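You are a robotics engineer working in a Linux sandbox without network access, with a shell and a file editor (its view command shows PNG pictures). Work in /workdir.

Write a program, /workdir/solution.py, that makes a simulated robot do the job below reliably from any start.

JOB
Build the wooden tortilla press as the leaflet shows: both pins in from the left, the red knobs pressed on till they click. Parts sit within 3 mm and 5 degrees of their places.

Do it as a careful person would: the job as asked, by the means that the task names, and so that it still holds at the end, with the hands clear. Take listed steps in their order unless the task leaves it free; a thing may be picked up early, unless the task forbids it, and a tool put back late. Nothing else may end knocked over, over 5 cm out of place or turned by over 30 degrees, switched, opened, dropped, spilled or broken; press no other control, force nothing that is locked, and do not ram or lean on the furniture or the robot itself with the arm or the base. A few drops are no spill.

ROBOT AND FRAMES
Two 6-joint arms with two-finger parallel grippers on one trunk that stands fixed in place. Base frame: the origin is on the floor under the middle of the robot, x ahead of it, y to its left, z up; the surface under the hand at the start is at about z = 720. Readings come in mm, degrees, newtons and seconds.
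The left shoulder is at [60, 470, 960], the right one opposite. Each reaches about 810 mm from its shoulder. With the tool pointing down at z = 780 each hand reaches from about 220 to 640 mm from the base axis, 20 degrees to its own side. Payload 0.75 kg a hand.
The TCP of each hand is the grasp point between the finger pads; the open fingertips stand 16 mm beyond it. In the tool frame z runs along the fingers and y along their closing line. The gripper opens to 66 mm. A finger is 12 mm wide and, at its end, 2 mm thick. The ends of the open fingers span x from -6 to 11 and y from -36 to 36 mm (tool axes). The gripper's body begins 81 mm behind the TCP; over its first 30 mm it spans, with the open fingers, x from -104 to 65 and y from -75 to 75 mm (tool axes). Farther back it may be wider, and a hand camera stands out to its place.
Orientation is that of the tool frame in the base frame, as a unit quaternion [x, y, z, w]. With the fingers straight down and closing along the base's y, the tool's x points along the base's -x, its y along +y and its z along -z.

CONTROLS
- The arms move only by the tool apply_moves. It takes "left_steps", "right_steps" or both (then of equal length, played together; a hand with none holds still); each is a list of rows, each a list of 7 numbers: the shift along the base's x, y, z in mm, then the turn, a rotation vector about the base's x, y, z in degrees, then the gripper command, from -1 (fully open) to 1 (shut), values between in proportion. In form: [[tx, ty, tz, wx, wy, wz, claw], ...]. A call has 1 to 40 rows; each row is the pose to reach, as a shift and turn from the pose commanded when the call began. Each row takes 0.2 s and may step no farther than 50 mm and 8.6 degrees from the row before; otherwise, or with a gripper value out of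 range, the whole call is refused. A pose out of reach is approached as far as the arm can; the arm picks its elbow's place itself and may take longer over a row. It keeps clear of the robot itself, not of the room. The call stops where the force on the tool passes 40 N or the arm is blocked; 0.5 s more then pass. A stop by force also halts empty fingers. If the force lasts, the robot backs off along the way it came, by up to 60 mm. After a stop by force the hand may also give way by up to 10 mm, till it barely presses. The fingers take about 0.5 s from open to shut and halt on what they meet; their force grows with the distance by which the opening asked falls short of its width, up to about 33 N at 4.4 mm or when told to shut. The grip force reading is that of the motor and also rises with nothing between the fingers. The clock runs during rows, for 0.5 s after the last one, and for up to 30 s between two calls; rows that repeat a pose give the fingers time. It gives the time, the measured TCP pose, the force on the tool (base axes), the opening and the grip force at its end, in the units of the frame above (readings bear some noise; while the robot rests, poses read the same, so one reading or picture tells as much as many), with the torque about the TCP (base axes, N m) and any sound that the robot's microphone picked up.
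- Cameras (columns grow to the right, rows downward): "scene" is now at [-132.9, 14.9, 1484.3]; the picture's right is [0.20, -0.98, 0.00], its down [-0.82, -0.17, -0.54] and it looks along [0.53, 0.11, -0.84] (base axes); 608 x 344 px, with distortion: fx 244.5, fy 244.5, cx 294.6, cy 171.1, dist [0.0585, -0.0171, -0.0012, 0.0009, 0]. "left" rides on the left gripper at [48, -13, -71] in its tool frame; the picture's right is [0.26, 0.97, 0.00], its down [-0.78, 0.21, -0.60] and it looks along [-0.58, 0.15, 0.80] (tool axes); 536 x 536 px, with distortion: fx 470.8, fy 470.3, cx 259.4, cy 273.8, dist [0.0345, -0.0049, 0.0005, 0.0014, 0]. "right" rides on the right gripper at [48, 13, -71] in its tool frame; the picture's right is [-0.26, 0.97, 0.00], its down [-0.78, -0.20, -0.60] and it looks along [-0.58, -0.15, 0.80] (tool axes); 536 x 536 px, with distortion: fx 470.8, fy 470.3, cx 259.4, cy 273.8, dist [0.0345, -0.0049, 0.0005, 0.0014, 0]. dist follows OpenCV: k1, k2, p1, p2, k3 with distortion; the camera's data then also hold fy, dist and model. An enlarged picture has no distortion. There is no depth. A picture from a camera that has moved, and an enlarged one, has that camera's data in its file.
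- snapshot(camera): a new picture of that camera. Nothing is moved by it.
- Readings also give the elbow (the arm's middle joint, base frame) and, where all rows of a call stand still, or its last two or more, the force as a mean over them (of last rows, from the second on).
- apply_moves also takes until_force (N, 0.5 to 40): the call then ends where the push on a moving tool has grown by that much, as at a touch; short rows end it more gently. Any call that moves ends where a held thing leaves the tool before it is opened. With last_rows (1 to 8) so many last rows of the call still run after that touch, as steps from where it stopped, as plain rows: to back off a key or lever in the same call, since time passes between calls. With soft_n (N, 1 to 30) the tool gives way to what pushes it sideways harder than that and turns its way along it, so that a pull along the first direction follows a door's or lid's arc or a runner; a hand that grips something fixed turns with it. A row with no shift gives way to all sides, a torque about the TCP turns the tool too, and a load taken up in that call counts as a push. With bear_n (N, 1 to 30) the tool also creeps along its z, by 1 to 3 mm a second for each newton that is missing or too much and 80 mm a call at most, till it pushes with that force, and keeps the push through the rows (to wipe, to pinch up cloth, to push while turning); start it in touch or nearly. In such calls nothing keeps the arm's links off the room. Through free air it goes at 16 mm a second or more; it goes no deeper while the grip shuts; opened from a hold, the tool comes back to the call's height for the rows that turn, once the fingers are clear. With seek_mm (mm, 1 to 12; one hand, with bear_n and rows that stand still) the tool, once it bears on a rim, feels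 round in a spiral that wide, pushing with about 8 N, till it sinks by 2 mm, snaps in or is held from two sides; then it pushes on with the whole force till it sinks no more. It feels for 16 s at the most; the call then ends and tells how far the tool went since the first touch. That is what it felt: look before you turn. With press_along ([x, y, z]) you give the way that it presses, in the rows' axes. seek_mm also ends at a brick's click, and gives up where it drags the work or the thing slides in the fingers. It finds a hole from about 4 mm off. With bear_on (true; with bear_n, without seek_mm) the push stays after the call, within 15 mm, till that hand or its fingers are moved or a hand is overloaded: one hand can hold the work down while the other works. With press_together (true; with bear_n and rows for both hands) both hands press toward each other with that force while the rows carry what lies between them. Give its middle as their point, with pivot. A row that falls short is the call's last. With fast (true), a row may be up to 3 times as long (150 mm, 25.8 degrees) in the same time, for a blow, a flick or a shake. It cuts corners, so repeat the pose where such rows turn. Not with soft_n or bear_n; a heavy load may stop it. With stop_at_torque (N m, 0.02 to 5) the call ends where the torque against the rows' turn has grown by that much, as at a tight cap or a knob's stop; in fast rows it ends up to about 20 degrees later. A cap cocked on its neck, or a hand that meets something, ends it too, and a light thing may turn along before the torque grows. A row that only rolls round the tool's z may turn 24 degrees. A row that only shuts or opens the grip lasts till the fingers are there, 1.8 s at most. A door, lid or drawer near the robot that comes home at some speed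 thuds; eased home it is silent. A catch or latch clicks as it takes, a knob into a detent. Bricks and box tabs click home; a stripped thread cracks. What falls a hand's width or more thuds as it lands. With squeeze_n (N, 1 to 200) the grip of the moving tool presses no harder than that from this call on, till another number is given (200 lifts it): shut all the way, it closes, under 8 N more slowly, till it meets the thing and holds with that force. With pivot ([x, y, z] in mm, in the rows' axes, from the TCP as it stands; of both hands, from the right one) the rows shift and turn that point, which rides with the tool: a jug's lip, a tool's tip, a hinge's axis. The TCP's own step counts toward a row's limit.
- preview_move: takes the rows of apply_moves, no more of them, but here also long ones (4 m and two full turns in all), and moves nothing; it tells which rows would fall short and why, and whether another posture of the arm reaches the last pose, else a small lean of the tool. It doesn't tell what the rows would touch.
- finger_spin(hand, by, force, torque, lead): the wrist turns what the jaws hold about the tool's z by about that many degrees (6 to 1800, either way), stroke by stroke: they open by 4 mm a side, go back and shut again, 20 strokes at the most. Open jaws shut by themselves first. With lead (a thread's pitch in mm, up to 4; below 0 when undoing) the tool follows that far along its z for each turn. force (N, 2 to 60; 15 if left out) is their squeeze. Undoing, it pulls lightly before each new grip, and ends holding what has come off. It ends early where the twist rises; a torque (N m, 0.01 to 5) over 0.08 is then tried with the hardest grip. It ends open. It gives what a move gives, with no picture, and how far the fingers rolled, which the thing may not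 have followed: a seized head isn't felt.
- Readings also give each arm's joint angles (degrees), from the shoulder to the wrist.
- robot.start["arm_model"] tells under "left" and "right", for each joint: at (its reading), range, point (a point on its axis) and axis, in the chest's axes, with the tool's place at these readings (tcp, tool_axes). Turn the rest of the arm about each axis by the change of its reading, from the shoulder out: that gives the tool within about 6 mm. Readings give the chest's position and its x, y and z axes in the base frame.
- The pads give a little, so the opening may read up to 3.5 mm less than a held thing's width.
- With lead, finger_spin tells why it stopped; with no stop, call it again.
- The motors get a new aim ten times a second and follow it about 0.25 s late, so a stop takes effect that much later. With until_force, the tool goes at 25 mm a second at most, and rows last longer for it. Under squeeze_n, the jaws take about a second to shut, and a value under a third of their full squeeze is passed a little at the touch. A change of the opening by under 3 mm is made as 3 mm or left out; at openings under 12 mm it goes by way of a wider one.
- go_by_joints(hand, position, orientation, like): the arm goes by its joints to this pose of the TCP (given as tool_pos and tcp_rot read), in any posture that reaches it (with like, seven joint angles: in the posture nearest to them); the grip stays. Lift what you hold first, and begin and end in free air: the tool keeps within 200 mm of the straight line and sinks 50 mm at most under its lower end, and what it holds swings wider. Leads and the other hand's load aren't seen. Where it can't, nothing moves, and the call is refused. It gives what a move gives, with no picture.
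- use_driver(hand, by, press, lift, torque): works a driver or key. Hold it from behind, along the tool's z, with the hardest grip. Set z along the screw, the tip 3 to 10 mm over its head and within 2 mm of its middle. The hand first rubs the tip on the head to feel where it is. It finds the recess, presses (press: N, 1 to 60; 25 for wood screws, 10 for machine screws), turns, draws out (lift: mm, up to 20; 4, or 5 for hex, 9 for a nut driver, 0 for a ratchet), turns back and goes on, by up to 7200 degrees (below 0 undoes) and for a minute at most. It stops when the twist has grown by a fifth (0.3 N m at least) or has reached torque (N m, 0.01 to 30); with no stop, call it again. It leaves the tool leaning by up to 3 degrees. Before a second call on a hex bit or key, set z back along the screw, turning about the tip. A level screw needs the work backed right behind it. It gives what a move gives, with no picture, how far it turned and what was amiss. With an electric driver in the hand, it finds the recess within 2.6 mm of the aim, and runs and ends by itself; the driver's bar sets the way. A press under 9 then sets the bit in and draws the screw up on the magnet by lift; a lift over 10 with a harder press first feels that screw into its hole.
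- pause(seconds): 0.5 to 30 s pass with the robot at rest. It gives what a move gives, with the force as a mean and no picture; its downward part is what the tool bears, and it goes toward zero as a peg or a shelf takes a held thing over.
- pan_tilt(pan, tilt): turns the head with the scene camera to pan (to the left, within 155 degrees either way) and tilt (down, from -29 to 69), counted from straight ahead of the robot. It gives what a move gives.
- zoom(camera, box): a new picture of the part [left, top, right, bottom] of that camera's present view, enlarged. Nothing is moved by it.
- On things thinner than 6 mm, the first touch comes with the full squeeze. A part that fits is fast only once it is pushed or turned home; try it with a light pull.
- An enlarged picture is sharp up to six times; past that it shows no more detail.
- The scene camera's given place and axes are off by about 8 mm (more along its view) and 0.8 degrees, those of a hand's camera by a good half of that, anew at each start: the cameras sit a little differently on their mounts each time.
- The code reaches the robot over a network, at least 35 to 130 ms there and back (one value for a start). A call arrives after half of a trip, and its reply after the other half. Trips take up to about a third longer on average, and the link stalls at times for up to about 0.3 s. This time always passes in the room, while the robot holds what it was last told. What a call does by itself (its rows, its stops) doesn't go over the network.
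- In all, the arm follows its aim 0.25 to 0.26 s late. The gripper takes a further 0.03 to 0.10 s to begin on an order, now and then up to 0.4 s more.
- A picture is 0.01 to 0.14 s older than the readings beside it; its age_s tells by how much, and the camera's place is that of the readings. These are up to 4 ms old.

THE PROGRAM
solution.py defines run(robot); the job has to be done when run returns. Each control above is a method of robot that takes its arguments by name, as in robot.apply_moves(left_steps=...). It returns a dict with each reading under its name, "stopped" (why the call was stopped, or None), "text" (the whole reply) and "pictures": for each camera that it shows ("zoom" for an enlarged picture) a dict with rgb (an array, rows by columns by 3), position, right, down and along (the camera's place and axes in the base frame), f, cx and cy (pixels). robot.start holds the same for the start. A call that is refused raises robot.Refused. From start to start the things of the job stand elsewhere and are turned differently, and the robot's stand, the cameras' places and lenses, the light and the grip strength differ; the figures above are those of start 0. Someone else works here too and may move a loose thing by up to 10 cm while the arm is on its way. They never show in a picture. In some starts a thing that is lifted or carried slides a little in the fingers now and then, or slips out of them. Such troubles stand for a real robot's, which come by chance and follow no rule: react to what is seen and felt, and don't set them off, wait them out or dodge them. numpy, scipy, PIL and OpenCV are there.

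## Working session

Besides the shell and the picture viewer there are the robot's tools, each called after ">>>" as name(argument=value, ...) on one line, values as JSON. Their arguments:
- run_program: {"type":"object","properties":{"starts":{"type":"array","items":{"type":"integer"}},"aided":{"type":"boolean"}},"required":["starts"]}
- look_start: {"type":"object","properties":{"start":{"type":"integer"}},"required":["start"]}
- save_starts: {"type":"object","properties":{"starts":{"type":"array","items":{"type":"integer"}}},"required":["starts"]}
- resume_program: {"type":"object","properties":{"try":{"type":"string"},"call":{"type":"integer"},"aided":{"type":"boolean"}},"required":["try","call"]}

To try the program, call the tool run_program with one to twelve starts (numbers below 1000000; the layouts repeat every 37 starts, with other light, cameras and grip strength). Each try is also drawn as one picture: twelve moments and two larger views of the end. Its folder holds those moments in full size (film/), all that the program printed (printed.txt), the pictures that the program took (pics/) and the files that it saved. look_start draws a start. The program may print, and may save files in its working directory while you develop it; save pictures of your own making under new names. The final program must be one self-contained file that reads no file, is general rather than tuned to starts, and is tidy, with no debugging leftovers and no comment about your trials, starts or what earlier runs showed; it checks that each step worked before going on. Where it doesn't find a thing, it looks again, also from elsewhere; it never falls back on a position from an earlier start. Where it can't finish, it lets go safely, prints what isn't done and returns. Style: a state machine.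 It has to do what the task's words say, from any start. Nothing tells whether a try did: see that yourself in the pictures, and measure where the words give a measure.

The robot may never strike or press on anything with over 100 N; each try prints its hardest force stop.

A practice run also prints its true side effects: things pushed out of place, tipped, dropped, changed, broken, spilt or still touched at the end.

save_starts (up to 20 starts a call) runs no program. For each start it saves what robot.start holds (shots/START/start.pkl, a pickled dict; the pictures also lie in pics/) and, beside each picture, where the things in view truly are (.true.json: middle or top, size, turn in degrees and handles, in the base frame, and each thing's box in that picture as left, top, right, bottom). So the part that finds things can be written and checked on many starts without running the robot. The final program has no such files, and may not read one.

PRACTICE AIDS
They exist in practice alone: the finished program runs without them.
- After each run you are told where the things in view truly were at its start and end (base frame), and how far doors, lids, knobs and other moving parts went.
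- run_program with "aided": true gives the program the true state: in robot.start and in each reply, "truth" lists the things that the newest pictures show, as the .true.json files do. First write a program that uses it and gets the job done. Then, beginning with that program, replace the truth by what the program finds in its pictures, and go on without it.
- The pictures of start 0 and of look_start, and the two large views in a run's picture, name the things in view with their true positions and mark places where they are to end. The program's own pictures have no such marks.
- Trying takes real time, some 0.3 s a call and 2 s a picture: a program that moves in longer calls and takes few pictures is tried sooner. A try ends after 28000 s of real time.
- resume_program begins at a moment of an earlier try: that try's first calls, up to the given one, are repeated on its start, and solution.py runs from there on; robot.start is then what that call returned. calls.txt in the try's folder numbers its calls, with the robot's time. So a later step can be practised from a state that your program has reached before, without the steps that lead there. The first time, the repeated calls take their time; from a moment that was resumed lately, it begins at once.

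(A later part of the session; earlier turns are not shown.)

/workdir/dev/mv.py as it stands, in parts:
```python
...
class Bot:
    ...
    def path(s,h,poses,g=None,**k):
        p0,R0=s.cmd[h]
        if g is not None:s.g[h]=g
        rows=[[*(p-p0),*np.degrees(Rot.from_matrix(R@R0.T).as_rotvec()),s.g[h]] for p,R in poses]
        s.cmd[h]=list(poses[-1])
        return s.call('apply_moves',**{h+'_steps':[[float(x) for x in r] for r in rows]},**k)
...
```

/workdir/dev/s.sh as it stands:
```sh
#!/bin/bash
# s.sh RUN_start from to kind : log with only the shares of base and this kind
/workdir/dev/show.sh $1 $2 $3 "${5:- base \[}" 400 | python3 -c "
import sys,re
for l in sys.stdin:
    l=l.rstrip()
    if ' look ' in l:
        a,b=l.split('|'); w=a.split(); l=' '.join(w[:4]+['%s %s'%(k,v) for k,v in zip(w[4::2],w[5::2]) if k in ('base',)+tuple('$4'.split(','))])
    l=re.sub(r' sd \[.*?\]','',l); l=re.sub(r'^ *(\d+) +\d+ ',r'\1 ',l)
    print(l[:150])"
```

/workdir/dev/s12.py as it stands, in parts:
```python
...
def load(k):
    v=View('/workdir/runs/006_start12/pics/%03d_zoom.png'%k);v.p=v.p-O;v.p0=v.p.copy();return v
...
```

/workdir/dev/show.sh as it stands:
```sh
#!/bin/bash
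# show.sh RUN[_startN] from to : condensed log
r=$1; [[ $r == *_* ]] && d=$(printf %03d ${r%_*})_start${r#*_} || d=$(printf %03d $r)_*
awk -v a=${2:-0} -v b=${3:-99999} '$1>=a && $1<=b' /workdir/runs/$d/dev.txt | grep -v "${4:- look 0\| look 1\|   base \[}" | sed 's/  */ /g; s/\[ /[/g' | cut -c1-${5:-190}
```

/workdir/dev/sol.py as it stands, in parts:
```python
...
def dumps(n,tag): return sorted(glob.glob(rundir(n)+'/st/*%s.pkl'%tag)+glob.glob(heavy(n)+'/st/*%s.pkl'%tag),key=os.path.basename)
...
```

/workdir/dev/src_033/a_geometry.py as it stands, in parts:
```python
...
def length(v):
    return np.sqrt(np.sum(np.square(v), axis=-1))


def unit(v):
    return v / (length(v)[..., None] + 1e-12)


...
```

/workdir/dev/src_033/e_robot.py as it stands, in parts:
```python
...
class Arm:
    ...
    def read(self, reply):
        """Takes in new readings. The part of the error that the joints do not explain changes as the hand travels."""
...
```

View /tmp/m.png

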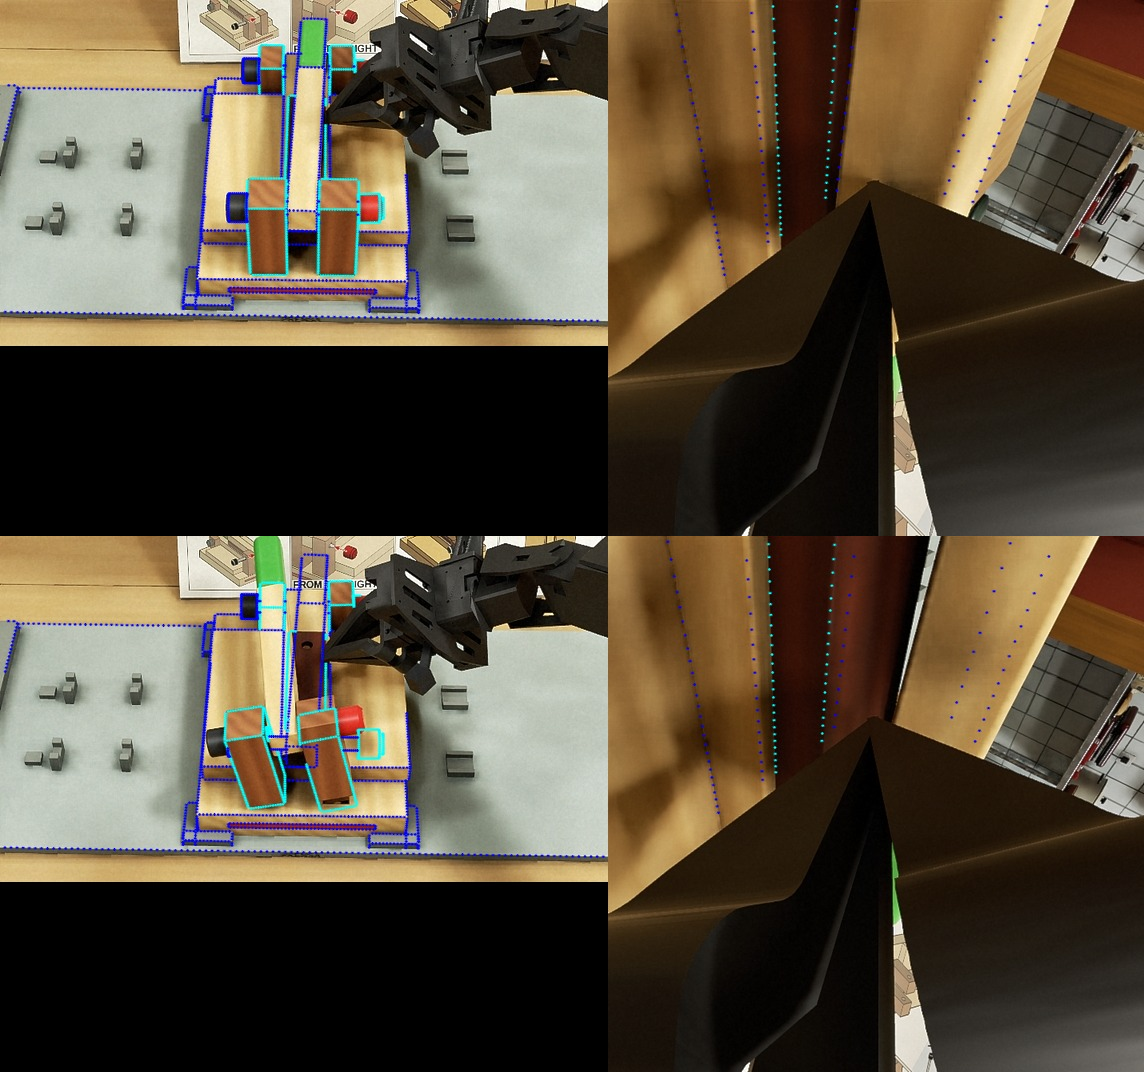

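```bash
cd /workdir/dev; cat > t_truth.py <<'EOF'
"t_truth.py RUN from to names : true poses at each look"
from sol import *
run,a,b=sys.argv[1],int(sys.argv[2]),int(sys.argv[3]); names=sys.argv[4].split(',')
last=None
for f in dumps(run,''):
    n=os.path.basename(f)
    if not n.startswith('look') or not a<=int(n[4:8])<=b or n[4:8]==last: continue
    last=n[4:8]; t=pickle.load(open(f,'rb'))[5]; t=t['things'] if isinstance(t,dict) else t
    print(last,*['%s %s %s'%(x['name'].split()[-1],[int(v) for v in x.get('centre',[])],x.get('turn_deg',x.get('yaw',''))) for x in t if x['name'].split()[-1] in names])
    if len(sys.argv)>5: print(t[0])
EOF
python3 t_truth.py 34_45 1082 1082 lever x; python3 t_truth.py 34_45 1078 1100 lever,post,knob,bar; sed -n 1083,1092p ../runs/034_start45/calls.txt | cut -c1-200
```

```text
1082 lever [589, 6, 821] -91.0
{'name': 'hinge block', 'centre': [688.0, 41.0, 772.0], 'size': [22.0, 32.0, 58.0], 'yaw': -90.0, 'tilt': 0, 'foot_top_z': [743.0, 801.0]}
1078 post [488, 36, 790] -89.0 post [488, -19, 790] 90.0 bar [576, 8, 802] 90.0 lever [589, 6, 821] -91.0 knob [489, -44, 820] -179.0 knob [687, -43, 784] 0.0
1080 post [488, 36, 790] -89.0 post [488, -19, 790] 90.0 bar [576, 8, 802] 90.0 lever [589, 6, 821] -91.0 knob [489, -44, 820] -179.0 knob [687, -43, 784] 0.0
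1082 post [488, 36, 790] -89.0 post [488, -19, 790] 90.0 bar [576, 8, 802] 90.0 lever [589, 6, 821] -91.0 knob [489, -44, 820] -179.0 knob [687, -43, 784] 0.0
1086 post [488, 36, 790] -89.0 post [488, -19, 790] 90.0 bar [576, 8, 802] 90.0 lever [589, 8, 821] -91.0 knob [489, -44, 820] -179.0 knob [687, -43, 784] 0.0
1088 post [488, 44, 796] -89.0 post [489, -10, 804] 94.0 bar [576, 7, 802] 90.0 lever [591, 27, 823] -87.0 knob [493, -29, 839] -171.0 knob [687, -43, 784] 0.0
1090 post [488, 44, 796] -90.0 post [489, -11, 804] 93.0 bar [576, 7, 802] 90.0 lever [591, 27, 823] -86.0 knob [493, -30, 839] -172.0 knob [687, -43, 784] 0.0
1092 post [488, 44, 796] -90.0 post [489, -11, 804] 93.0 bar [576, 7, 802] 90.0 lever [591, 27, 823] -86.0 knob [493, -30, 839] -172.0 knob [687, -43, 784] 0.0
1095 post [488, 44, 796] -90.0 post [489, -11, 804] 93.0 bar [576, 7, 802] 90.0 lever [591, 27, 823] -86.0 knob [493, -30, 839] -172.0 knob [687, -43, 784] 0.0
1096 post [488, 44, 796] -90.0 post [489, -11, 804] 93.0 bar [576, 7, 802] 90.0 lever [591, 27, 823] -86.0 knob [493, -30, 839] -172.0 knob [687, -43, 784] 0.0
1097 post [488, 44, 796] -90.0 post [489, -11, 804] 93.0 bar [576, 7, 802] 90.0 lever [591, 27, 823] -86.0 knob [493, -30, 839] -172.0 knob [687, -43, 784] 0.0
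1098 post [488, 44, 796] -90.0 post [489, -11, 804] 93.0 bar [576, 7, 802] 90.0 lever [591, 27, 823] -86.0 knob [493, -30, 839] -172.0 knob [687, -43, 784] 0.0
1083 1676.8 s apply_moves
1084 1678.0 s apply_moves
1085 1679.2 s apply_moves
1086 1679.2 s zoom
1087 1679.5 s zoom
1088 1679.5 s zoom
1089 1682.7 s apply_moves
1090 1682.8 s zoom
1091 1683.0 s zoom
1092 1683.1 s zoom
```

```bash
cd /workdir/dev; cat > t_snap.py <<'EOF'
"t_snap.py RUN : force readings on the way to each snap"
import glob,json,sys,numpy as np
for d in sorted(glob.glob('/workdir/runs/%s_*'%sys.argv[1])):
    try: L=[json.loads(l) for l in open(d+'/log.jsonl')]
    except Exception: continue
    for line in open(d+'/dev.txt'):
        if 'SOUND' in line and 'snap' in line:
            n=int(line.split()[0]); k=n-1; out=[]
            while L[k]['name']=='apply_moves' and 'left_steps' in L[k]['args'] and 'right_steps' in L[k]['args']:
                out.append('%.0f/%.0f'%(np.linalg.norm(L[k]['left_contact_force']),np.linalg.norm(L[k]['right_contact_force']))+('!' if L[k]['stopped'] else '')); k-=1
            print(d[-11:],n,len(out),*out[::-1])
EOF
python3 t_snap.py 034; python3 t_snap.py 029; cd ..; grep -n "STOP\|TROUBLE" runs/034_start{78,44,53,79}/dev.txt | cut -c1-200
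```

```text
034_start44 402 4 12/21 23/15 14/13 16/20
034_start44 628 3 5/21 16/7 19/12
034_start45 392 4 4/21 12/13 14/14 17/22
034_start45 666 3 11/20 18/11 20/10
034_start53 375 5 10/19 10/32 14/30 18/23 26/19
034_start53 608 3 7/25 16/11 15/13
034_start78 393 3 18/27 13/25 21/27
034_start78 692 3 4/20 15/24 14/31
034_start79 411 5 9/18 10/13 14/19 36/18 20/20
034_start79 660 4 7/20 14/13 17/32 19/21
029_start10 410 5 11/23 7/10 14/19 19/38 21/22
029_start12 400 5 12/21 22/7 15/12 21/14 21/19
029_start18 383 3 15/20 11/13 15/20
/029_start6 501 5 6/28 15/23 26/29 16/21 22/20
runs/034_start78/dev.txt:363: 411   607 STOP stopped in row 3 (left hand): the force on the tool passed its limit at 40 N (the readings are from after the stop); the commanded pose is now the mea
runs/034_start78/dev.txt:365: 413   609   TROUBLE the left hand met something
runs/034_start44/dev.txt:339: 353   505   TROUBLE the knob is not to be seen in the hand
```

```bash
cd /workdir/dev; cat > t_snap2.py <<'EOF'
import glob,json,sys,numpy as np
np.set_printoptions(precision=1,suppress=True,linewidth=190)
for d,n in (('034_start79',411),('029_start10',410),('034_start53',375),('034_start79',660),('034_start78',692)):
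    L=[json.loads(l) for l in open('/workdir/runs/%s/log.jsonl'%d)]
    k=n-1; out=[]
    while L[k]['name']=='apply_moves' and 'left_steps' in L[k]['args'] and 'right_steps' in L[k]['args']: k-=1
    print(d)
    for x in L[k+1:n+1]:
        print(x['n'],*['%s %s F %s lead %s s %s'%(a[0],(np.array(x['arms'][a]['true'])@[2.5,0,16,1])[:3],np.array(x[a+'_contact_force']).round().astype(int),(np.array(x['arms'][a]['cmd'])-x['arms'][a]['q'])[:3],''.join('-0+'[s+1] for s in x['arms'][a]['sense'])) for a in ('left','right')])
EOF
python3 t_snap2.py | sed 's/  */ /g; s/\[ /[/g'; dev/show.sh 34_78 400 415 2>/dev/null; ./show.sh 34_78 400 425 | cut -c1-170;  sed -n 411p ../runs/034_start78/log.jsonl | python3 -c "
import json,sys; d=json.loads(sys.stdin.read()); print(d['stopped'])"
```

```text
034_start79
407 l [470.7 14.3 800.9] F [-5 6 3] lead [0.7 -1.1 -0.4] s 000000 r [469.1 -99. 802.8] F [-10 -14 4] lead [0.7 -0.3 -1.1] s ++-000
408 l [470.7 14.4 800.8] F [1 10 1] lead [1.5 -1.2 -0.3] s +0++-- r [470.3 -98.5 802.7] F [-2 -11 6] lead [1.3 -0.6 -0.7] s ++0000
409 l [471.1 15.3 800.1] F [6 12 -3] lead [2.2 -1.9 -0.6] s +-+0-+ r [472.8 -97.6 803.4] F [18 0 -6] lead [2. -3.4 -0.6] s +-+000
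410 l [472.3 15. 800.6] F [-18 30 8] lead [2.8 -1. -1.3] s ++-+-- r [474.4 -97.7 803.8] F [17 -5 -5] lead [2.6 -3.8 -0.3] s +-+000
411 l [472.8 15.2 800.5] F [6 19 -3] lead [3.3 -2.2 -0.7] s +-++-+ r [475.3 -96.2 804.5] F [18 -7 -7] lead [3.1 -3.9 -0.5] s +-+000
412 l [472.9 15.1 800.6] F [0 1 0] lead [0.1 -1. -0.3] s 000000 r [474.3 -96.6 804.1] F [12 10 -1] lead [-0.1 -1.4 -0.6] s 000000
029_start10
406 l [469.2 8.6 795.5] F [-7 8 1] lead [0.6 -1.5 -0.4] s 000000 r [462.3 -104.1 792.3] F [-15 -17 3] lead [0.7 -0.3 -1.1] s ++-000
407 l [469.5 8.4 795.8] F [3 7 0] lead [1.5 -1.7 -0.3] s +0++-+ r [462.8 -103.8 791.8] F [10 -1 -1] lead [1.2 -1.9 -0.3] s +0+000
408 l [469.4 8.5 795.7] F [10 7 -6] lead [2.2 -2.7 -0.6] s +-+--+ r [463.9 -103.5 791.5] F [17 2 -7] lead [1.9 -3.3 -0.8] s +-+000
409 l [470.1 9.1 795.9] F [1 18 -5] lead [2.8 -2.7 -0.7] s +-+0-+ r [466.2 -102.6 794.3] F [-20 -32 0] lead [2.2 -0.9 -1.8] s -+-0+0
410 l [470.2 9.1 796.4] F [3 21 2] lead [3.4 -1. -0.9] s ++++-+ r [469.2 -101.6 794. ] F [20 -5 -8] lead [3. -3.8 -0.8] s +-+000
411 l [469.6 9.6 795.6] F [4 -3 -3] lead [0. -1.4 -0.3] s 000000 r [468.9 -101.9 794. ] F [4 3 0] lead [0. -1.5 -0.3] s 000000
034_start53
371 l [470.5 63.1 802.9] F [-7 8 1] lead [0.6 -1.1 -0.2] s 000000 r [469. -48.9 798.7] F [-11 -15 4] lead [0.6 -0.6 -0.7] s ++-000
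372 l [470.9 62.9 803.3] F [5 8 2] lead [1.4 -1.2 -0.1] s +0++-- r [470. -49. 798.6] F [-19 -26 3] lead [1.1 -0.7 -1.2] s 0+-000
373 l [471.2 63. 803.4] F [3 14 2] lead [2.1 -1.3 -0.3] s +0++0+ r [470.8 -48.5 799. ] F [-13 -27 -2] lead [1.9 -2.1 -0.7] s +0+000
374 l [470.3 63.7 803.3] F [0 18 -2] lead [2.7 -1.9 -0.5] s +-+-++ r [472.2 -47.9 799.6] F [-4 -22 -6] lead [2.4 -3.3 -0.9] s +-+000
375 l [471.4 63.5 804.1] F [-5 26 0] lead [3.2 -2. -0.9] s +-0+-- r [474.3 -46.8 800.3] F [18 -6 -4] lead [2.9 -3.6 -0.8] s +-+000
376 l [471.4 64.2 803.8] F [3 -2 0] lead [0.1 -1. -0.2] s 000000 r [473.5 -47. 799.3] F [10 10 -1] lead [-0. -1.5 -0.6] s 000000
034_start79
657 l [267.2 18.3 814. ] F [0 5 -4] lead [0.3 -1.4 -0.6] s 000000 r [268.9 -95.7 811.5] F [-11 -16 4] lead [0.5 -0.3 -0.6] s ++-000
658 l [270.2 17.7 815.4] F [-4 10 -8] lead [0.7 -2.6 -0.9] s ---+-- r [269.7 -96.2 813.8] F [6 -5 -11] lead [0.9 -2.9 -0.5] s +-+000
659 l [270.8 18.2 815.2] F [11 8 -11] lead [1.4 -2.7 -0.8] s +-++-- r [272.1 -95.1 812.4] F [-11 -29 6] lead [1.3 -0.5 -1.5] s ++-000
660 l [270.5 18.1 815.3] F [0 19 -3] lead [1.6 -1.8 -1.1] s +0++-+ r [273.2 -94.1 813.5] F [15 -9 -12] lead [1.5 -3.5 -0.8] s +-+000
661 l [270.6 18.2 815.4] F [1 3 -1] lead [0.1 -1.3 -0.3] s 000000 r [273.1 -94.2 813.6] F [-1 -1 -1] lead [-0.1 -1.4 -0.2] s 000000
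034_start78
690 l [274.2 59.5 811.4] F [3 2 -1] lead [0.3 -1.2 -0.5] s 000000 r [269.1 -53.2 811.1] F [-9 -17 4] lead [0.4 -0.2 -1.2] s ++-000
691 l [274.7 59.7 811. ] F [-3 14 -4] lead [0.7 -2.3 -0.8] s +-0--+ r [270.3 -52.8 811.5] F [-9 -22 3] lead [0.6 -0.4 -1.4] s 0+-000
692 l [274.5 60. 811.7] F [1 12 -6] lead [1.1 -2.4 -0.6] s +-+-++ r [272.4 -51.5 811.9] F [-9 -30 3] lead [1.2 -0.7 -1.7] s ++-000
693 l [274.3 60.6 811.9] F [0 -1 -2] lead [0.1 -1.1 -0.2] s 000000 r [272.1 -52.2 810.7] F [5 11 -2] lead [-0. -1.3 -0.5] s 000000
 400 583 ===== next_step hinge knob 1 cpu 130
 400 583 placed hinge knob [100.3 -45. 27.5] [-0.1 0. 0.5] misfit [0. 0. 0.5]
 400 583 truth-belief base [3.1 0.3 -0.4] pin [3.6 0.8 -1.6] knob [3.3 -0.5 -1.8]
 400 583 ===== pick pressure bar 1 cpu 130
 400 583 plan bar [674.9 388.7 736.7] left cost 6.1+3.4 z [0.17, 0.2, -0.97] open 46 tip [21.6 0. 1.4]
 401 591 travel r [325.3 -468.4 979.3] miss 6.0 1.6 q [1. -16. 121. -2. 73. -1.]
 402 597 travel l [654.3 366.4 771.8] miss 3.7 0.3 q [14. 59. 46. -14. 67. 71.]
 408 602 settle l 4 calls miss [1.2 0.6 1.7] ang 0.8 F [30.5 -8.3 -7.2]
 411 607 STOP stopped in row 3 (left hand): the force on the tool passed its limit at 40 N (the readings are from after the stop); the commanded pose is now the mea
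 413 609 ! settle the left hand met something
 413 609 TROUBLE the left hand met something
 414 611 ===== next_step pressure bar 1 cpu 133
 414 611 placed hinge knob [100.3 -45. 27.5] [-0.1 0. 0.5] misfit [0. 0. 0.5]
 414 611 truth-belief pin [3.5 0.7 -1.7] knob [3.2 -0.5 -1.8]
 414 611 ===== pick pressure bar 2 cpu 133
 414 611 plan bar [674.8 388.6 737. ] left cost 5.7+1.9 z [0.32, 0.39, -0.86] open 40 tip [0.8 0. 1.3]
 416 623 travel l [661.6 373.4 768. ] miss 4.0 0.4 q [19. 58. 55. -32. 59. -94.]
 422 628 settle l 4 calls miss [0.1 0.5 -3. ] ang 1.0 F [31.8 -11.3 -8.4]
stopped in row 3 (left hand): the force on the tool passed its limit at 40 N (the readings are from after the stop); the commanded pose is now the measured one
```

```bash
cd /workdir/dev; for s in 79 53 44 78; do echo == $s; grep -h "===== \(return_base\|true_up\|report\)" ../runs/034_start$s/dev.txt | awk '{printf "%s:%s ",$1,$4}'; echo; tail -14 ../runs/034_start$s/dev.txt | grep "placed\|truth" | sed 's/  */ /g; s/\[ /[/g' | cut -c1-330 | cut -d' ' -f4-; done; grep -h "placed left lever post" ../runs/034_start79/dev.txt | sed 's/  */ /g'
```

```text
== 79
667:return_base 700:return_base 750:return_base 807:return_base 879:return_base 885:true_up 915:true_up 920:report 
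placed left hinge block [99.2 30.5 0.5] [-0.8 -0.4 -0. ] misfit [0.5 1.4 0.9]
placed right lever post [-100.5 -27.3 1.1] [-0. -0.1 0.3] misfit [1.1 0.5 0.3]
placed left lever post [-101.3 28.4 2.5] [1.1 -0.4 -0.5] misfit [2.5 1.7 1.3]
placed lid [14.5 -1.5 0.2] [0.1 -0.1 0.6] misfit [0.1 0.9 0.6]
placed hinge pin [99.2 45. 27.7] [-0.1 -0. 0.1] misfit [2.5 0.5 0.2]
placed hinge knob [99.8 -42.6 26.7] [2.6 0.2 3.6] misfit [0.4 1.2 4.4]
placed pressure bar [-8.5 -2. 45.5] [-2.7 0.2 0.3] misfit [0.1 2.1 2.7]
placed lever [0.4 0.7 64.7] [-0.1 0.1 0.2] misfit [-1.3 0.7 0.2]
placed lever pin [-101.2 43.7 65.1] [-0.1 -0. 0.2] misfit [1.2 0.7 0.2]
placed lever knob [-100.3 -42.3 64.5] [1.5 0. 3.1] misfit [-1.2 0.9 3.5]
truth-belief block [-2.2 0.4 0. ] block [-1.2 1.3 -1. ] post [-1.2 -0.3 -0.6] post [-0.4 -0.3 -2.1] lid [-1.5 0.3 0.3] pin [-1.2 1. -1.1] knob [-2.2 0.1 0.5] bar [-3.3 0.7 -0.4] lever [-1.2 0.2 -0.5] pin [-0.8 1.8 -1.5] knob [-0.9 0.4 -0.5]
== 53
615:return_base 648:return_base 733:return_base 788:return_base 822:return_base 870:return_base 917:return_base 923:true_up 953:true_up 958:report 
placed left hinge block [100. 31.4 0.2] [0.3 -0.6 -0. ] misfit [0.2 0.1 0.7]
placed right lever post [-101.3 -28.1 2.1] [-0.4 -0.3 0.3] misfit [2.1 1.4 0.6]
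placed left lever post [-101. 27.2 1.9] [0.5 -0.3 -0.2] misfit [1.9 1. 0.6]
placed lid [14.2 -0.2 0.4] [-0.1 -0.1 0. ] misfit [0.2 1.4 0.1]
placed hinge pin [99. 43.4 27.7] [-0.1 0. 0.1] misfit [0.9 0.6 0.1]
placed hinge knob [98.9 -43.3 27.2] [0.2 0.4 1.4] misfit [-0.5 0.8 1.4]
placed pressure bar [-9. -0.4 45.3] [-0.1 0.6 0.4] misfit [-0.2 2. 0.7]
placed lever [-0.7 0.1 64.7] [-0.2 -0. 0.2] misfit [-1.5 0.3 0.3]
placed lever pin [-101.4 42.5 65.4] [0. -0. -0.] misfit [0. 0.6 0. ]
placed lever knob [-101.3 -43.5 64.5] [0.1 -0. 0.8] misfit [-1.2 0.9 0.8]
truth-belief block [1.3 2. 0.8] block [0.6 1.9 0.8] post [2.8 1.4 -0.6] post [1.7 1.7 -0.4] lid [1.1 1.6 1.5] pin [1.3 2.8 0.3] knob [1.2 2.1 0.9] bar [-0.6 1.9 1. ] lever [1.2 2.3 0.7] pin [2. 3. -0.8] knob [1.6 1.5 0.2]
== 44
635:return_base 672:return_base 790:return_base 823:return_base 863:return_base 869:true_up 891:true_up 896:report 
placed left hinge block [99.3 31.7 0.4] [0.6 -0.3 -0.6] misfit [0.4 0.7 0.9]
placed right lever post [-100.2 -27.6 1.2] [-0. -0.3 -0.1] misfit [1.2 0.2 0.4]
placed left lever post [-100.8 27.4 2. ] [0.7 -0.3 -0.5] misfit [2. 0.7 0.9]
placed lid [14.2 0.5 0.3] [0.1 -0.1 -0. ] misfit [-0.1 1. 0.1]
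placed hinge pin [98.8 42.9 27.9] [0. 0. -0.] misfit [0.4 0.6 0. ]
placed hinge knob [99.4 -42.9 26.6] [1.2 0.1 3.3] misfit [-1.4 1.5 3.5]
placed pressure bar [-7.5 0.7 44.9] [0.3 0.1 -0.5] misfit [-0.6 3.5 0.6]
placed lever [0.8 0.3 64.6] [-0.1 -0. 0.3] misfit [-1.2 0.8 0.3]
placed lever pin [-100.6 44.8 65. ] [0. 0. 0.] misfit [2.3 0.7 0. ]
placed lever knob [-100.1 -42.6 63.9] [1.8 0.1 2.7] misfit [0.3 1.1 3.3]
truth-belief block [4.4 -4.6 -0.1] block [4.8 -4.7 -0.1] post [4.3 -4. -0.7] post [4.9 -3.6 -1.3] lid [3.6 -4.4 0.7] pin [5.1 -3.1 -0.6] knob [2.7 -4.8 0.9] bar [0.4 -4.6 0.7] lever [4.1 -4.2 -0.1] pin [4.6 -3.5 -1.3] knob [3.4 -4.5 0. ]
== 78
699:return_base 734:return_base 800:return_base 848:return_base 928:return_base 934:true_up 957:true_up 986:true_up 1016:true_up 1046:true_up 
right hinge block [100.7 -31.9 5.1] [1.2 -5.9 0.7] misfit [5. 2.1 6.1]
left hinge block [94.6 29.2 4.9] [-0.5 -0.2 -0.2] misfit [4.9 5.9 0.6]
right lever post [-100.8 -27.8 2.1] [-0.5 -0.2 0.4] misfit [2.1 0.9 0.7]
left lever post [-101.4 27.6 3. ] [0.3 -0.3 0.9] misfit [3. 1.4 1. ]
lid [14.5 -12.6 0.4] [0.1 -0.2 0.3] misfit [-4.5 11. 0.3]
hinge pin [96.5 41.7 30.5] [-0.2 0. 0.2] misfit [-0.8 0.9 0.2]
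hinge knob [96.8 -43.9 29.9] [1.9 0.3 1.4] misfit [-1.6 0.9 2.3]
pressure bar [-13.4 -3.8 49.4] [1.5 1.2 -0.1] misfit [3.9 9.4 1.9]
lever [2.3 -0.2 64.5] [0.3 0.1 -0.6] misfit [-2.3 2.9 0.7]
lever pin [-100.6 44.7 65.5] [-0.1 0. 0.1] misfit [2.2 0.7 0.1]
lever knob [-99.7 -42.8 65.1] [-0.8 -0. 2.2] misfit [0.3 1. 2.4]
 203 341 placed left lever post [-100.2 27.7 -0.1] [-0.3 0. -0.1] misfit [-0.1 0.3 0.4]
 885 1405 placed left lever post [-100.3 27.2 1.2] [ 0.3 -0.4 -0.1] misfit [1.2 0.3 0.5]
 915 1436 placed left lever post [-100.8 28.2 1.8] [ 1.1 -0.4 -0.5] misfit [1.7 1.2 1.3]
 920 1441 placed left lever post [-101.3 28.4 2.5] [ 1.1 -0.4 -0.5] misfit [2.5 1.7 1.3]
```

```bash
cd /workdir/dev; ./s.sh 34_78 928 1046 lever,lid,block " base \[\|settle\|placed .*\(block\|post\|knob\|hinge\|bar\)" | grep -v "look [0-9_]*$" | cut -c1-120 | head -80; python3 t_truth.py 34_78 930 1046 lever,lid,bar | awk 'NR%4==0'
```

```text
928 ===== return_base lever knob 5 cpu 287
930 travel l [325. 471.5 977.4] miss 4.5 0.8 q [-1. -15. 119. 1. 75. -1.]
932 travel r [329.9 -471.3 979.5] miss 6.2 1.4 q [0. -15. 120. -2. 73. -1.]
934 look 0934_177 base 0.92 lid 0.94 lever 0.87 block 0.97 block 0.97
934 ===== true_up lever knob 1 cpu 288
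934 placed lid [14.2 -0.9 -0. ] [-0. -0.1 0.3] misfit [-0.1 1.5 0.3]
934 placed lever [0.5 -2.9 64.4] [0. 0.1 -1. ] misfit [-1.3 0.8 1.1]
934 placed lever pin [-101. 43.5 65. ] [-0. 0. -0.] misfit [1. 0.6 0. ]
936 look 0936_179 base 0.92 lid 0.94 lever 0.86 block 0.97 block 0.97
938 look 0938_181 base 0.91 lid 0.94 lever 0.86 block 0.97 block 0.99
939 travel r [580.6 -13.5 866.3] miss 4.9 0.6 q [31. 53. 59. 63. 39. -27.]
941 look 0941_182 base 0.90 lid 0.95 lever 0.89 block 0.90 block 0.95
946 look 0946_183 base 0.90 lid 0.93 lever 0.86 block 0.97 block 0.92
948 press 2 calls r miss [1.1 -0.4 1.6] F [-19.8 -13.2 6.1]
951 look 0951_185 base 0.91 lid 0.92 lever 0.87 block 0.97 block 0.97
953 press 2 calls r miss [2.4 -2.1 0.3] F [-6.9 -6.5 5.8]
956 look 0956_187 base 0.88 lid 0.85 lever 0.67 block 0.97 block 0.98
957 ===== true_up lever knob 2 cpu 293
957 placed lid [14.5 -1.3 -0. ] [0. -0.1 0. ] misfit [0.2 1.2 0.1]
957 placed lever [0.9 6.7 64.4] [0. 0.1 3.7] misfit [-1.6 1.4 3.7]
957 placed lever pin [-100.9 44.4 65.3] [-0.2 -0. 0.2] misfit [1.9 0.3 0.3]
958 travel r [327.8 -470.7 982.3] miss 8.4 1.7 q [0. -16. 120. -2. 73. -1.]
960 look 0960_189 base 0.92 lid 0.95 lever 0.86 block 0.96 block 0.98
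962 look 0962_191 base 0.92 lid 0.93 lever 0.86 block 0.96 block 0.98
963 travel l [577.3 39.6 864.3] miss 7.8 0.6 q [28. 50. 65. 69. 40. -17.]
965 look 0965_192 base 0.91 lid 0.86 lever 0.85 block 0.97 block 0.95
968 look 0968_193 base 0.90 lid 0.89 lever 0.75 block 0.96 block 0.98
969 press 1 calls l miss [-1.5 -0.1 -0.4] F [-22.1 11.4 5.8]
972 look 0972_195 base 0.91 lid 0.89 lever 0.83 block 0.95 block 1.00
974 press 2 calls l miss [-0.1 0.8 0.3] F [14.7 -7.2 -2.6]
977 look 0977_197 base 0.79 lid 0.42 lever 0.76 block 0.87 block 0.90
977 look 0977_198 base 0.80 lid 0.44 lever 0.76 block 0.93 block 0.90
977 look 0977_199 base 0.79 lid 0.46 lever 0.75 block 0.88 block 0.88
978 press 1 calls l miss [-0.1 0.7 -1. ] F [-20.5 12.5 6.7]
981 look 0981_201 base 0.79 lid 0.41 lever 0.73 block 0.92 block 1.00
981 look 0981_202 base 0.82 lid 0.50 lever 0.84 block 0.94 block 1.00
981 look 0981_203 base 0.82 lid 0.51 lever 0.83 block 0.93 block 1.00
982 press 1 calls l miss [-0.3 0.1 -0.1] F [-20.5 12.1 5.6]
985 look 0985_205 base 0.79 lid 0.44 lever 0.78 block 0.96 block 1.00
985 look 0985_206 base 0.79 lid 0.48 lever 0.75 block 0.95 block 1.00
985 look 0985_207 base 0.80 lid 0.49 lever 0.77 block 0.95 block 1.00
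986 ===== true_up lever knob 3 cpu 304
986 placed lid [14. -11.6 0.1] [0.1 -0. 0.3] misfit [0.1 11. 0.3]
986 placed lever [-0.3 0.1 64.5] [0. -0. -0.7] misfit [-0.6 0.8 0.7]
986 placed lever pin [-101.6 45.7 64.4] [-0.1 0. 0.1] misfit [3.2 0.6 0.2]
987 travel l [328.7 468.5 980.8] miss 7.1 1.8 q [0. -16. 119. 1. 74. 1.]
989 look 0989_209 base 0.82 lid 0.49 lever 0.86 block 0.93 block 0.91
989 look 0989_210 base 0.83 lid 0.50 lever 0.88 block 0.94 block 0.95
989 look 0989_211 base 0.83 lid 0.52 lever 0.85 block 0.94 block 0.95
991 look 0991_213 base 0.82 lid 0.51 lever 0.91 block 0.92 block 0.95
991 look 0991_214 base 0.81 lid 0.50 lever 0.91 block 0.89 block 0.95
991 look 0991_215 base 0.83 lid 0.50 lever 0.91 block 0.92 block 0.94
992 travel l [476.6 79.1 868.1] miss 5.5 0.5 q [26. 38. 89. 75. 51. -23.]
994 look 0994_216 base 0.75 lid 0.49 lever 0.82 block 0.92 block 0.95
994 look 0994_217 base 0.83 lid 0.48 lever 0.95 block 0.90 block 0.96
994 look 0994_218 base 0.86 lid 0.48 lever 0.94 block 0.91 block 0.96
998 look 0998_219 base 0.86 lid 0.49 lever 0.93 block 0.95 block 0.94
1000 press 2 calls l miss [0.1 -0.7 1. ] F [-11.4 5.4 0.4]
1003 look 1003_221 base 0.87 lid 0.50 lever 0.91 block 0.91 block 0.96
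1004 press 1 calls l miss [-0.1 0.1 -0.3] F [-0.6 2.2 3.5]
1007 look 1007_223 base 0.86 lid 0.49 lever 0.91 block 0.91 block 0.96
1008 press 1 calls l miss [0.4 -0.2 0.4] F [-2. 3. 3.7]
1011 look 1011_225 base 0.86 lid 0.50 lever 0.86 block 0.93 block 0.96
1012 press 1 calls l miss [0.1 -0.2 0.2] F [-5.6 4.8 2.7]
1015 look 1015_227 base 0.87 lid 0.47 lever 0.90 block 0.90 block 0.96
1016 ===== true_up lever knob 4 cpu 316
1016 placed lid [14. -11.1 0.3] [0.1 -0.1 0.4] misfit [-1.8 9.7 0.4]
1016 placed lever [1.6 -1.7 64.6] [0.2 0.1 -0.9] misfit [-0.3 0.8 0.9]
1016 placed lever pin [-100.5 44. 64.8] [0. 0. 0.] misfit [1.5 0.6 0.1]
1017 travel l [324.7 471.5 977.5] miss 4.9 1.3 q [-1. -16. 119. 1. 74. -1.]
1019 look 1019_229 base 0.84 lid 0.49 lever 0.91 block 0.91 block 0.96
1019 look 1019_230 base 0.84 lid 0.50 lever 0.92 block 0.90 block 0.96
1019 look 1019_231 base 0.84 lid 0.50 lever 0.93 block 0.90 block 0.96
1021 look 1021_233 base 0.83 lid 0.47 lever 0.95 block 0.89 block 0.96
1021 look 1021_234 base 0.83 lid 0.49 lever 0.94 block 0.87 block 0.96
1021 look 1021_235 base 0.83 lid 0.49 lever 0.94 block 0.89 block 0.96
1022 travel r [580.5 -12. 866.2] miss 5.7 0.7 q [31. 53. 59. 63. 39. 3.]
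1024 look 1024_236 base 0.79 lid 0.51 lever 0.75 block 0.90 block 0.92
1024 look 1024_237 base 0.80 lid 0.52 lever 0.77 block 0.90 block 0.94
1024 look 1024_238 base 0.80 lid 0.52 lever 0.82 block 0.90 block 0.94
0936 lid [600, 10, 781] -90.0 bar [575, 9, 802] 90.0 lever [586, 8, 821] -91.0
0946 lid [600, 10, 781] -90.0 bar [575, 9, 802] 90.0 lever [586, 8, 821] -91.0
0956 lid [600, 9, 781] -90.0 bar [575, 9, 802] 90.0 lever [587, 18, 821] -86.0
0962 lid [600, 9, 781] -90.0 bar [575, 9, 802] 90.0 lever [587, 18, 821] -86.0
0972 lid [600, 9, 781] -90.0 bar [575, 9, 802] 90.0 lever [587, 18, 821] -86.0
0981 lid [600, 9, 781] -90.0 bar [575, 9, 802] 90.0 lever [588, 10, 821] -90.0
0989 lid [600, 9, 781] -90.0 bar [575, 9, 802] 90.0 lever [588, 9, 821] -90.0
0998 lid [600, 9, 781] -90.0 bar [575, 9, 802] 90.0 lever [588, 9, 821] -90.0
1007 lid [600, 9, 781] -90.0 bar [575, 9, 802] 90.0 lever [588, 9, 821] -90.0
1015 lid [600, 9, 781] -90.0 bar [575, 9, 802] 90.0 lever [588, 9, 821] -90.0
1021 lid [600, 9, 781] -90.0 bar [575, 9, 802] 90.0 lever [588, 9, 821] -90.0
1033 lid [600, 9, 781] -90.0 bar [575, 9, 802] 90.0 lever [588, 9, 821] -90.0
1041 lid [600, 9, 781] -90.0 bar [575, 9, 802] 90.0 lever [588, 10, 821] -90.0
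```

```bash
cd /workdir/dev; cat > t_lever.py <<'EOF'
"t_lever.py RUN : true offsets (x,y) of lid, bar, lever and lever pin in the base's axes, at each state from the lever on"
from sol import *
for d in sorted(glob.glob('/workdir/runs/%s_*'%sys.argv[1])):
    run='%d_%s'%(int(sys.argv[1]),d.split('start')[1]); print(run); files=dumps(run,''); looks=[f for f in files if '/look' in f]
    marks=[(int(l.split()[0]),' '.join(l.split()[3:6])) for l in open(d+'/dev.txt') if '=====' in l and any(k in l for k in sys.argv[2].split(','))]
    for n,name in marks:
        c=[f for f in looks if int(os.path.basename(f)[4:8])<=n]
        for f in c[::-1][:6]:
            t=pickle.load(open(f,'rb'))[5]; t=t['things'] if isinstance(t,dict) else t
            g=lambda k:[np.array(x['centre']) for x in t if x['name']==k]
            if len(g('hinge block'))==2 and len(g('lever post'))==2: break
        else: continue
        B,P=np.mean(g('hinge block'),0)[:2],np.mean(g('lever post'),0)[:2]; u=unit(B-P); v=np.array([-u[1],u[0]]); M=(B+P)/2
        print('  ',n,name,*['%s %.1f'%(k.split()[-1],(p[:2]-M)@v) for k in ('press lid','pressure bar','press lever','steel pin') for p in g(k) if length(p[:2]-M)<130])
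EOF
python3 t_lever.py 034 "pick lever,pick press,return_base,true_up lever knob 1"
```

```text
34_44
   409 pick pressure bar lid 0.0 pin 2.5
   441 pick lever 1 lid 0.7 bar 0.9 pin 3.0
   445 pick lever 2 lid 0.7 bar 0.9 pin 3.0
   516 pick lever pin lid 0.7 bar 2.0 lever 0.1 pin 3.0
   576 pick lever knob lid 0.9 bar 2.2 lever 0.4 pin 2.9 pin 3.0
   635 return_base lever knob lid 1.5 bar 3.1 lever -0.8 pin 1.4 pin 3.0
   672 return_base lever knob lid 0.8 bar 1.3 lever -1.6 pin 2.4 pin 2.5
   790 return_base lever knob lid 1.4 bar 0.7 lever -2.0 pin 2.5 pin 2.5
   823 return_base lever knob lid 0.8 bar 0.7 lever -1.2 pin 3.5 pin 3.0
   863 return_base lever knob lid 0.5 bar 0.5 lever -2.5 pin 3.5 pin 2.5
   869 true_up lever knob lid 0.5 bar 0.5 lever -2.5 pin 3.5 pin 2.5
34_45
   399 pick pressure bar lid 0.1 pin 2.5
   438 pick lever 1 lid -0.2 bar -0.3 pin 3.0
   507 pick lever pin lid -0.4 bar -0.6 lever 0.5 pin 3.0
   585 pick lever knob lid 0.0 bar -1.0 lever -1.0 pin 3.0 pin 3.0
   620 pick lever knob lid 0.0 bar -1.0 lever -1.0 pin 3.0 pin 3.0
   673 return_base lever knob lid 0.1 bar 0.4 lever -2.7 pin 1.5 pin 3.0
   713 return_base lever knob lid -1.0 bar -1.1 lever -2.7 pin 2.3 pin 2.4
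   783 return_base lever knob lid -1.1 bar -1.8 lever -2.4 pin 3.0 pin 3.0
   841 return_base lever knob lid -0.7 bar -1.7 lever -3.2 pin 3.0 pin 2.5
   869 return_base lever knob lid -1.2 bar -1.6 lever -2.9 pin 2.6 pin 2.5
   917 return_base lever knob lid -0.9 bar -1.9 lever -3.4 pin 2.6 pin 2.5
   976 return_base lever knob lid -0.2 bar -1.6 lever -2.9 pin 2.6 pin 3.5
   1009 return_base lever knob lid -0.7 bar -1.8 lever -2.7 pin 3.0 pin 2.5
   1061 return_base lever knob lid -1.1 bar -0.9 lever -3.0 pin 3.5 pin 2.5
   1067 true_up lever knob lid -1.1 bar -0.9 lever -3.0 pin 3.5 pin 2.5
34_53
   382 pick pressure bar lid -0.9 pin 2.5
   416 pick lever 1 lid 0.0 bar 0.6 pin 2.5
   498 pick lever pin lid 0.3 bar 0.8 lever -0.1 pin 3.5
   558 pick lever knob lid 0.0 bar 0.6 lever -0.3 pin 1.9 pin 3.5
   615 return_base lever knob lid 0.9 bar 1.7 lever -1.3 pin 2.0 pin 3.5
   648 return_base lever knob lid 0.3 bar 0.8 lever -1.1 pin 2.4 pin 2.5
   733 return_base lever knob lid 0.1 bar -0.2 lever -2.0 pin 3.1 pin 2.5
   788 return_base lever knob lid 0.0 bar -0.1 lever -1.0 pin 3.1 pin 3.5
   822 return_base lever knob lid -0.3 bar -0.3 lever -1.4 pin 2.6 pin 2.5
   870 return_base lever knob lid -0.9 bar -1.1 lever -2.0 pin 2.5 pin 2.5
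   917 return_base lever knob lid -0.1 bar -0.9 lever -2.0 pin 2.5 pin 2.5
   923 true_up lever knob lid -0.1 bar 0.1 lever -1.0 pin 2.5 pin 2.5
34_78
   400 pick pressure bar lid -0.9 pin 2.5
   414 pick pressure bar lid -0.9 pin 2.5
   458 pick lever 1 lid -0.5 bar -0.5 pin 2.5
   543 pick lever pin lid -0.5 bar -0.5 lever 1.5 pin 2.5
   618 pick lever knob lid -0.6 bar -0.4 lever -1.5 pin 3.0 pin 3.0
   644 pick lever knob lid -0.6 bar -0.4 lever -1.5 pin 2.0 pin 3.0
   699 return_base lever knob lid 0.8 bar 0.2 lever -2.0 pin 2.5 pin 3.5
   734 return_base lever knob lid -0.9 bar -0.0 lever -1.7 pin 2.8 pin 2.7
   800 return_base lever knob lid 0.4 bar -0.0 lever -0.2 pin 3.2 pin 2.9
   848 return_base lever knob lid -0.8 bar -2.1 lever -3.4 pin 2.6 pin 2.5
   928 return_base lever knob lid -0.1 bar -0.9 lever -2.0 pin 3.5 pin 2.5
   934 true_up lever knob lid -0.3 bar -1.2 lever -2.2 pin 3.0 pin 2.5
34_79
   418 pick pressure bar lid -0.6 pin 2.5
   462 pick lever 1 lid -0.6 bar -1.3 pin 2.5
   466 pick lever 2 lid -0.6 bar -1.3 pin 2.5
   537 pick lever pin lid -0.6 bar -1.3 lever -0.1 pin 2.5
   607 pick lever knob lid -0.6 bar -1.2 lever -0.1 pin 2.4 pin 3.5
   667 return_base lever knob lid 0.2 bar -0.1 lever -1.0 pin 2.0 pin 3.0
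   700 return_base lever knob lid -0.6 bar -1.3 lever -1.1 pin 2.4 pin 2.5
   750 return_base lever knob lid -1.1 bar -2.2 lever -1.8 pin 2.7 pin 2.5
   807 return_base lever knob lid -1.6 bar -2.1 lever -2.4 pin 2.6 pin 2.5
   879 return_base lever knob lid -0.7 bar -1.8 lever -1.7 pin 3.0 pin 2.5
   885 true_up lever knob lid -1.5 bar -2.5 lever -2.5 pin 3.5 pin 3.5
```

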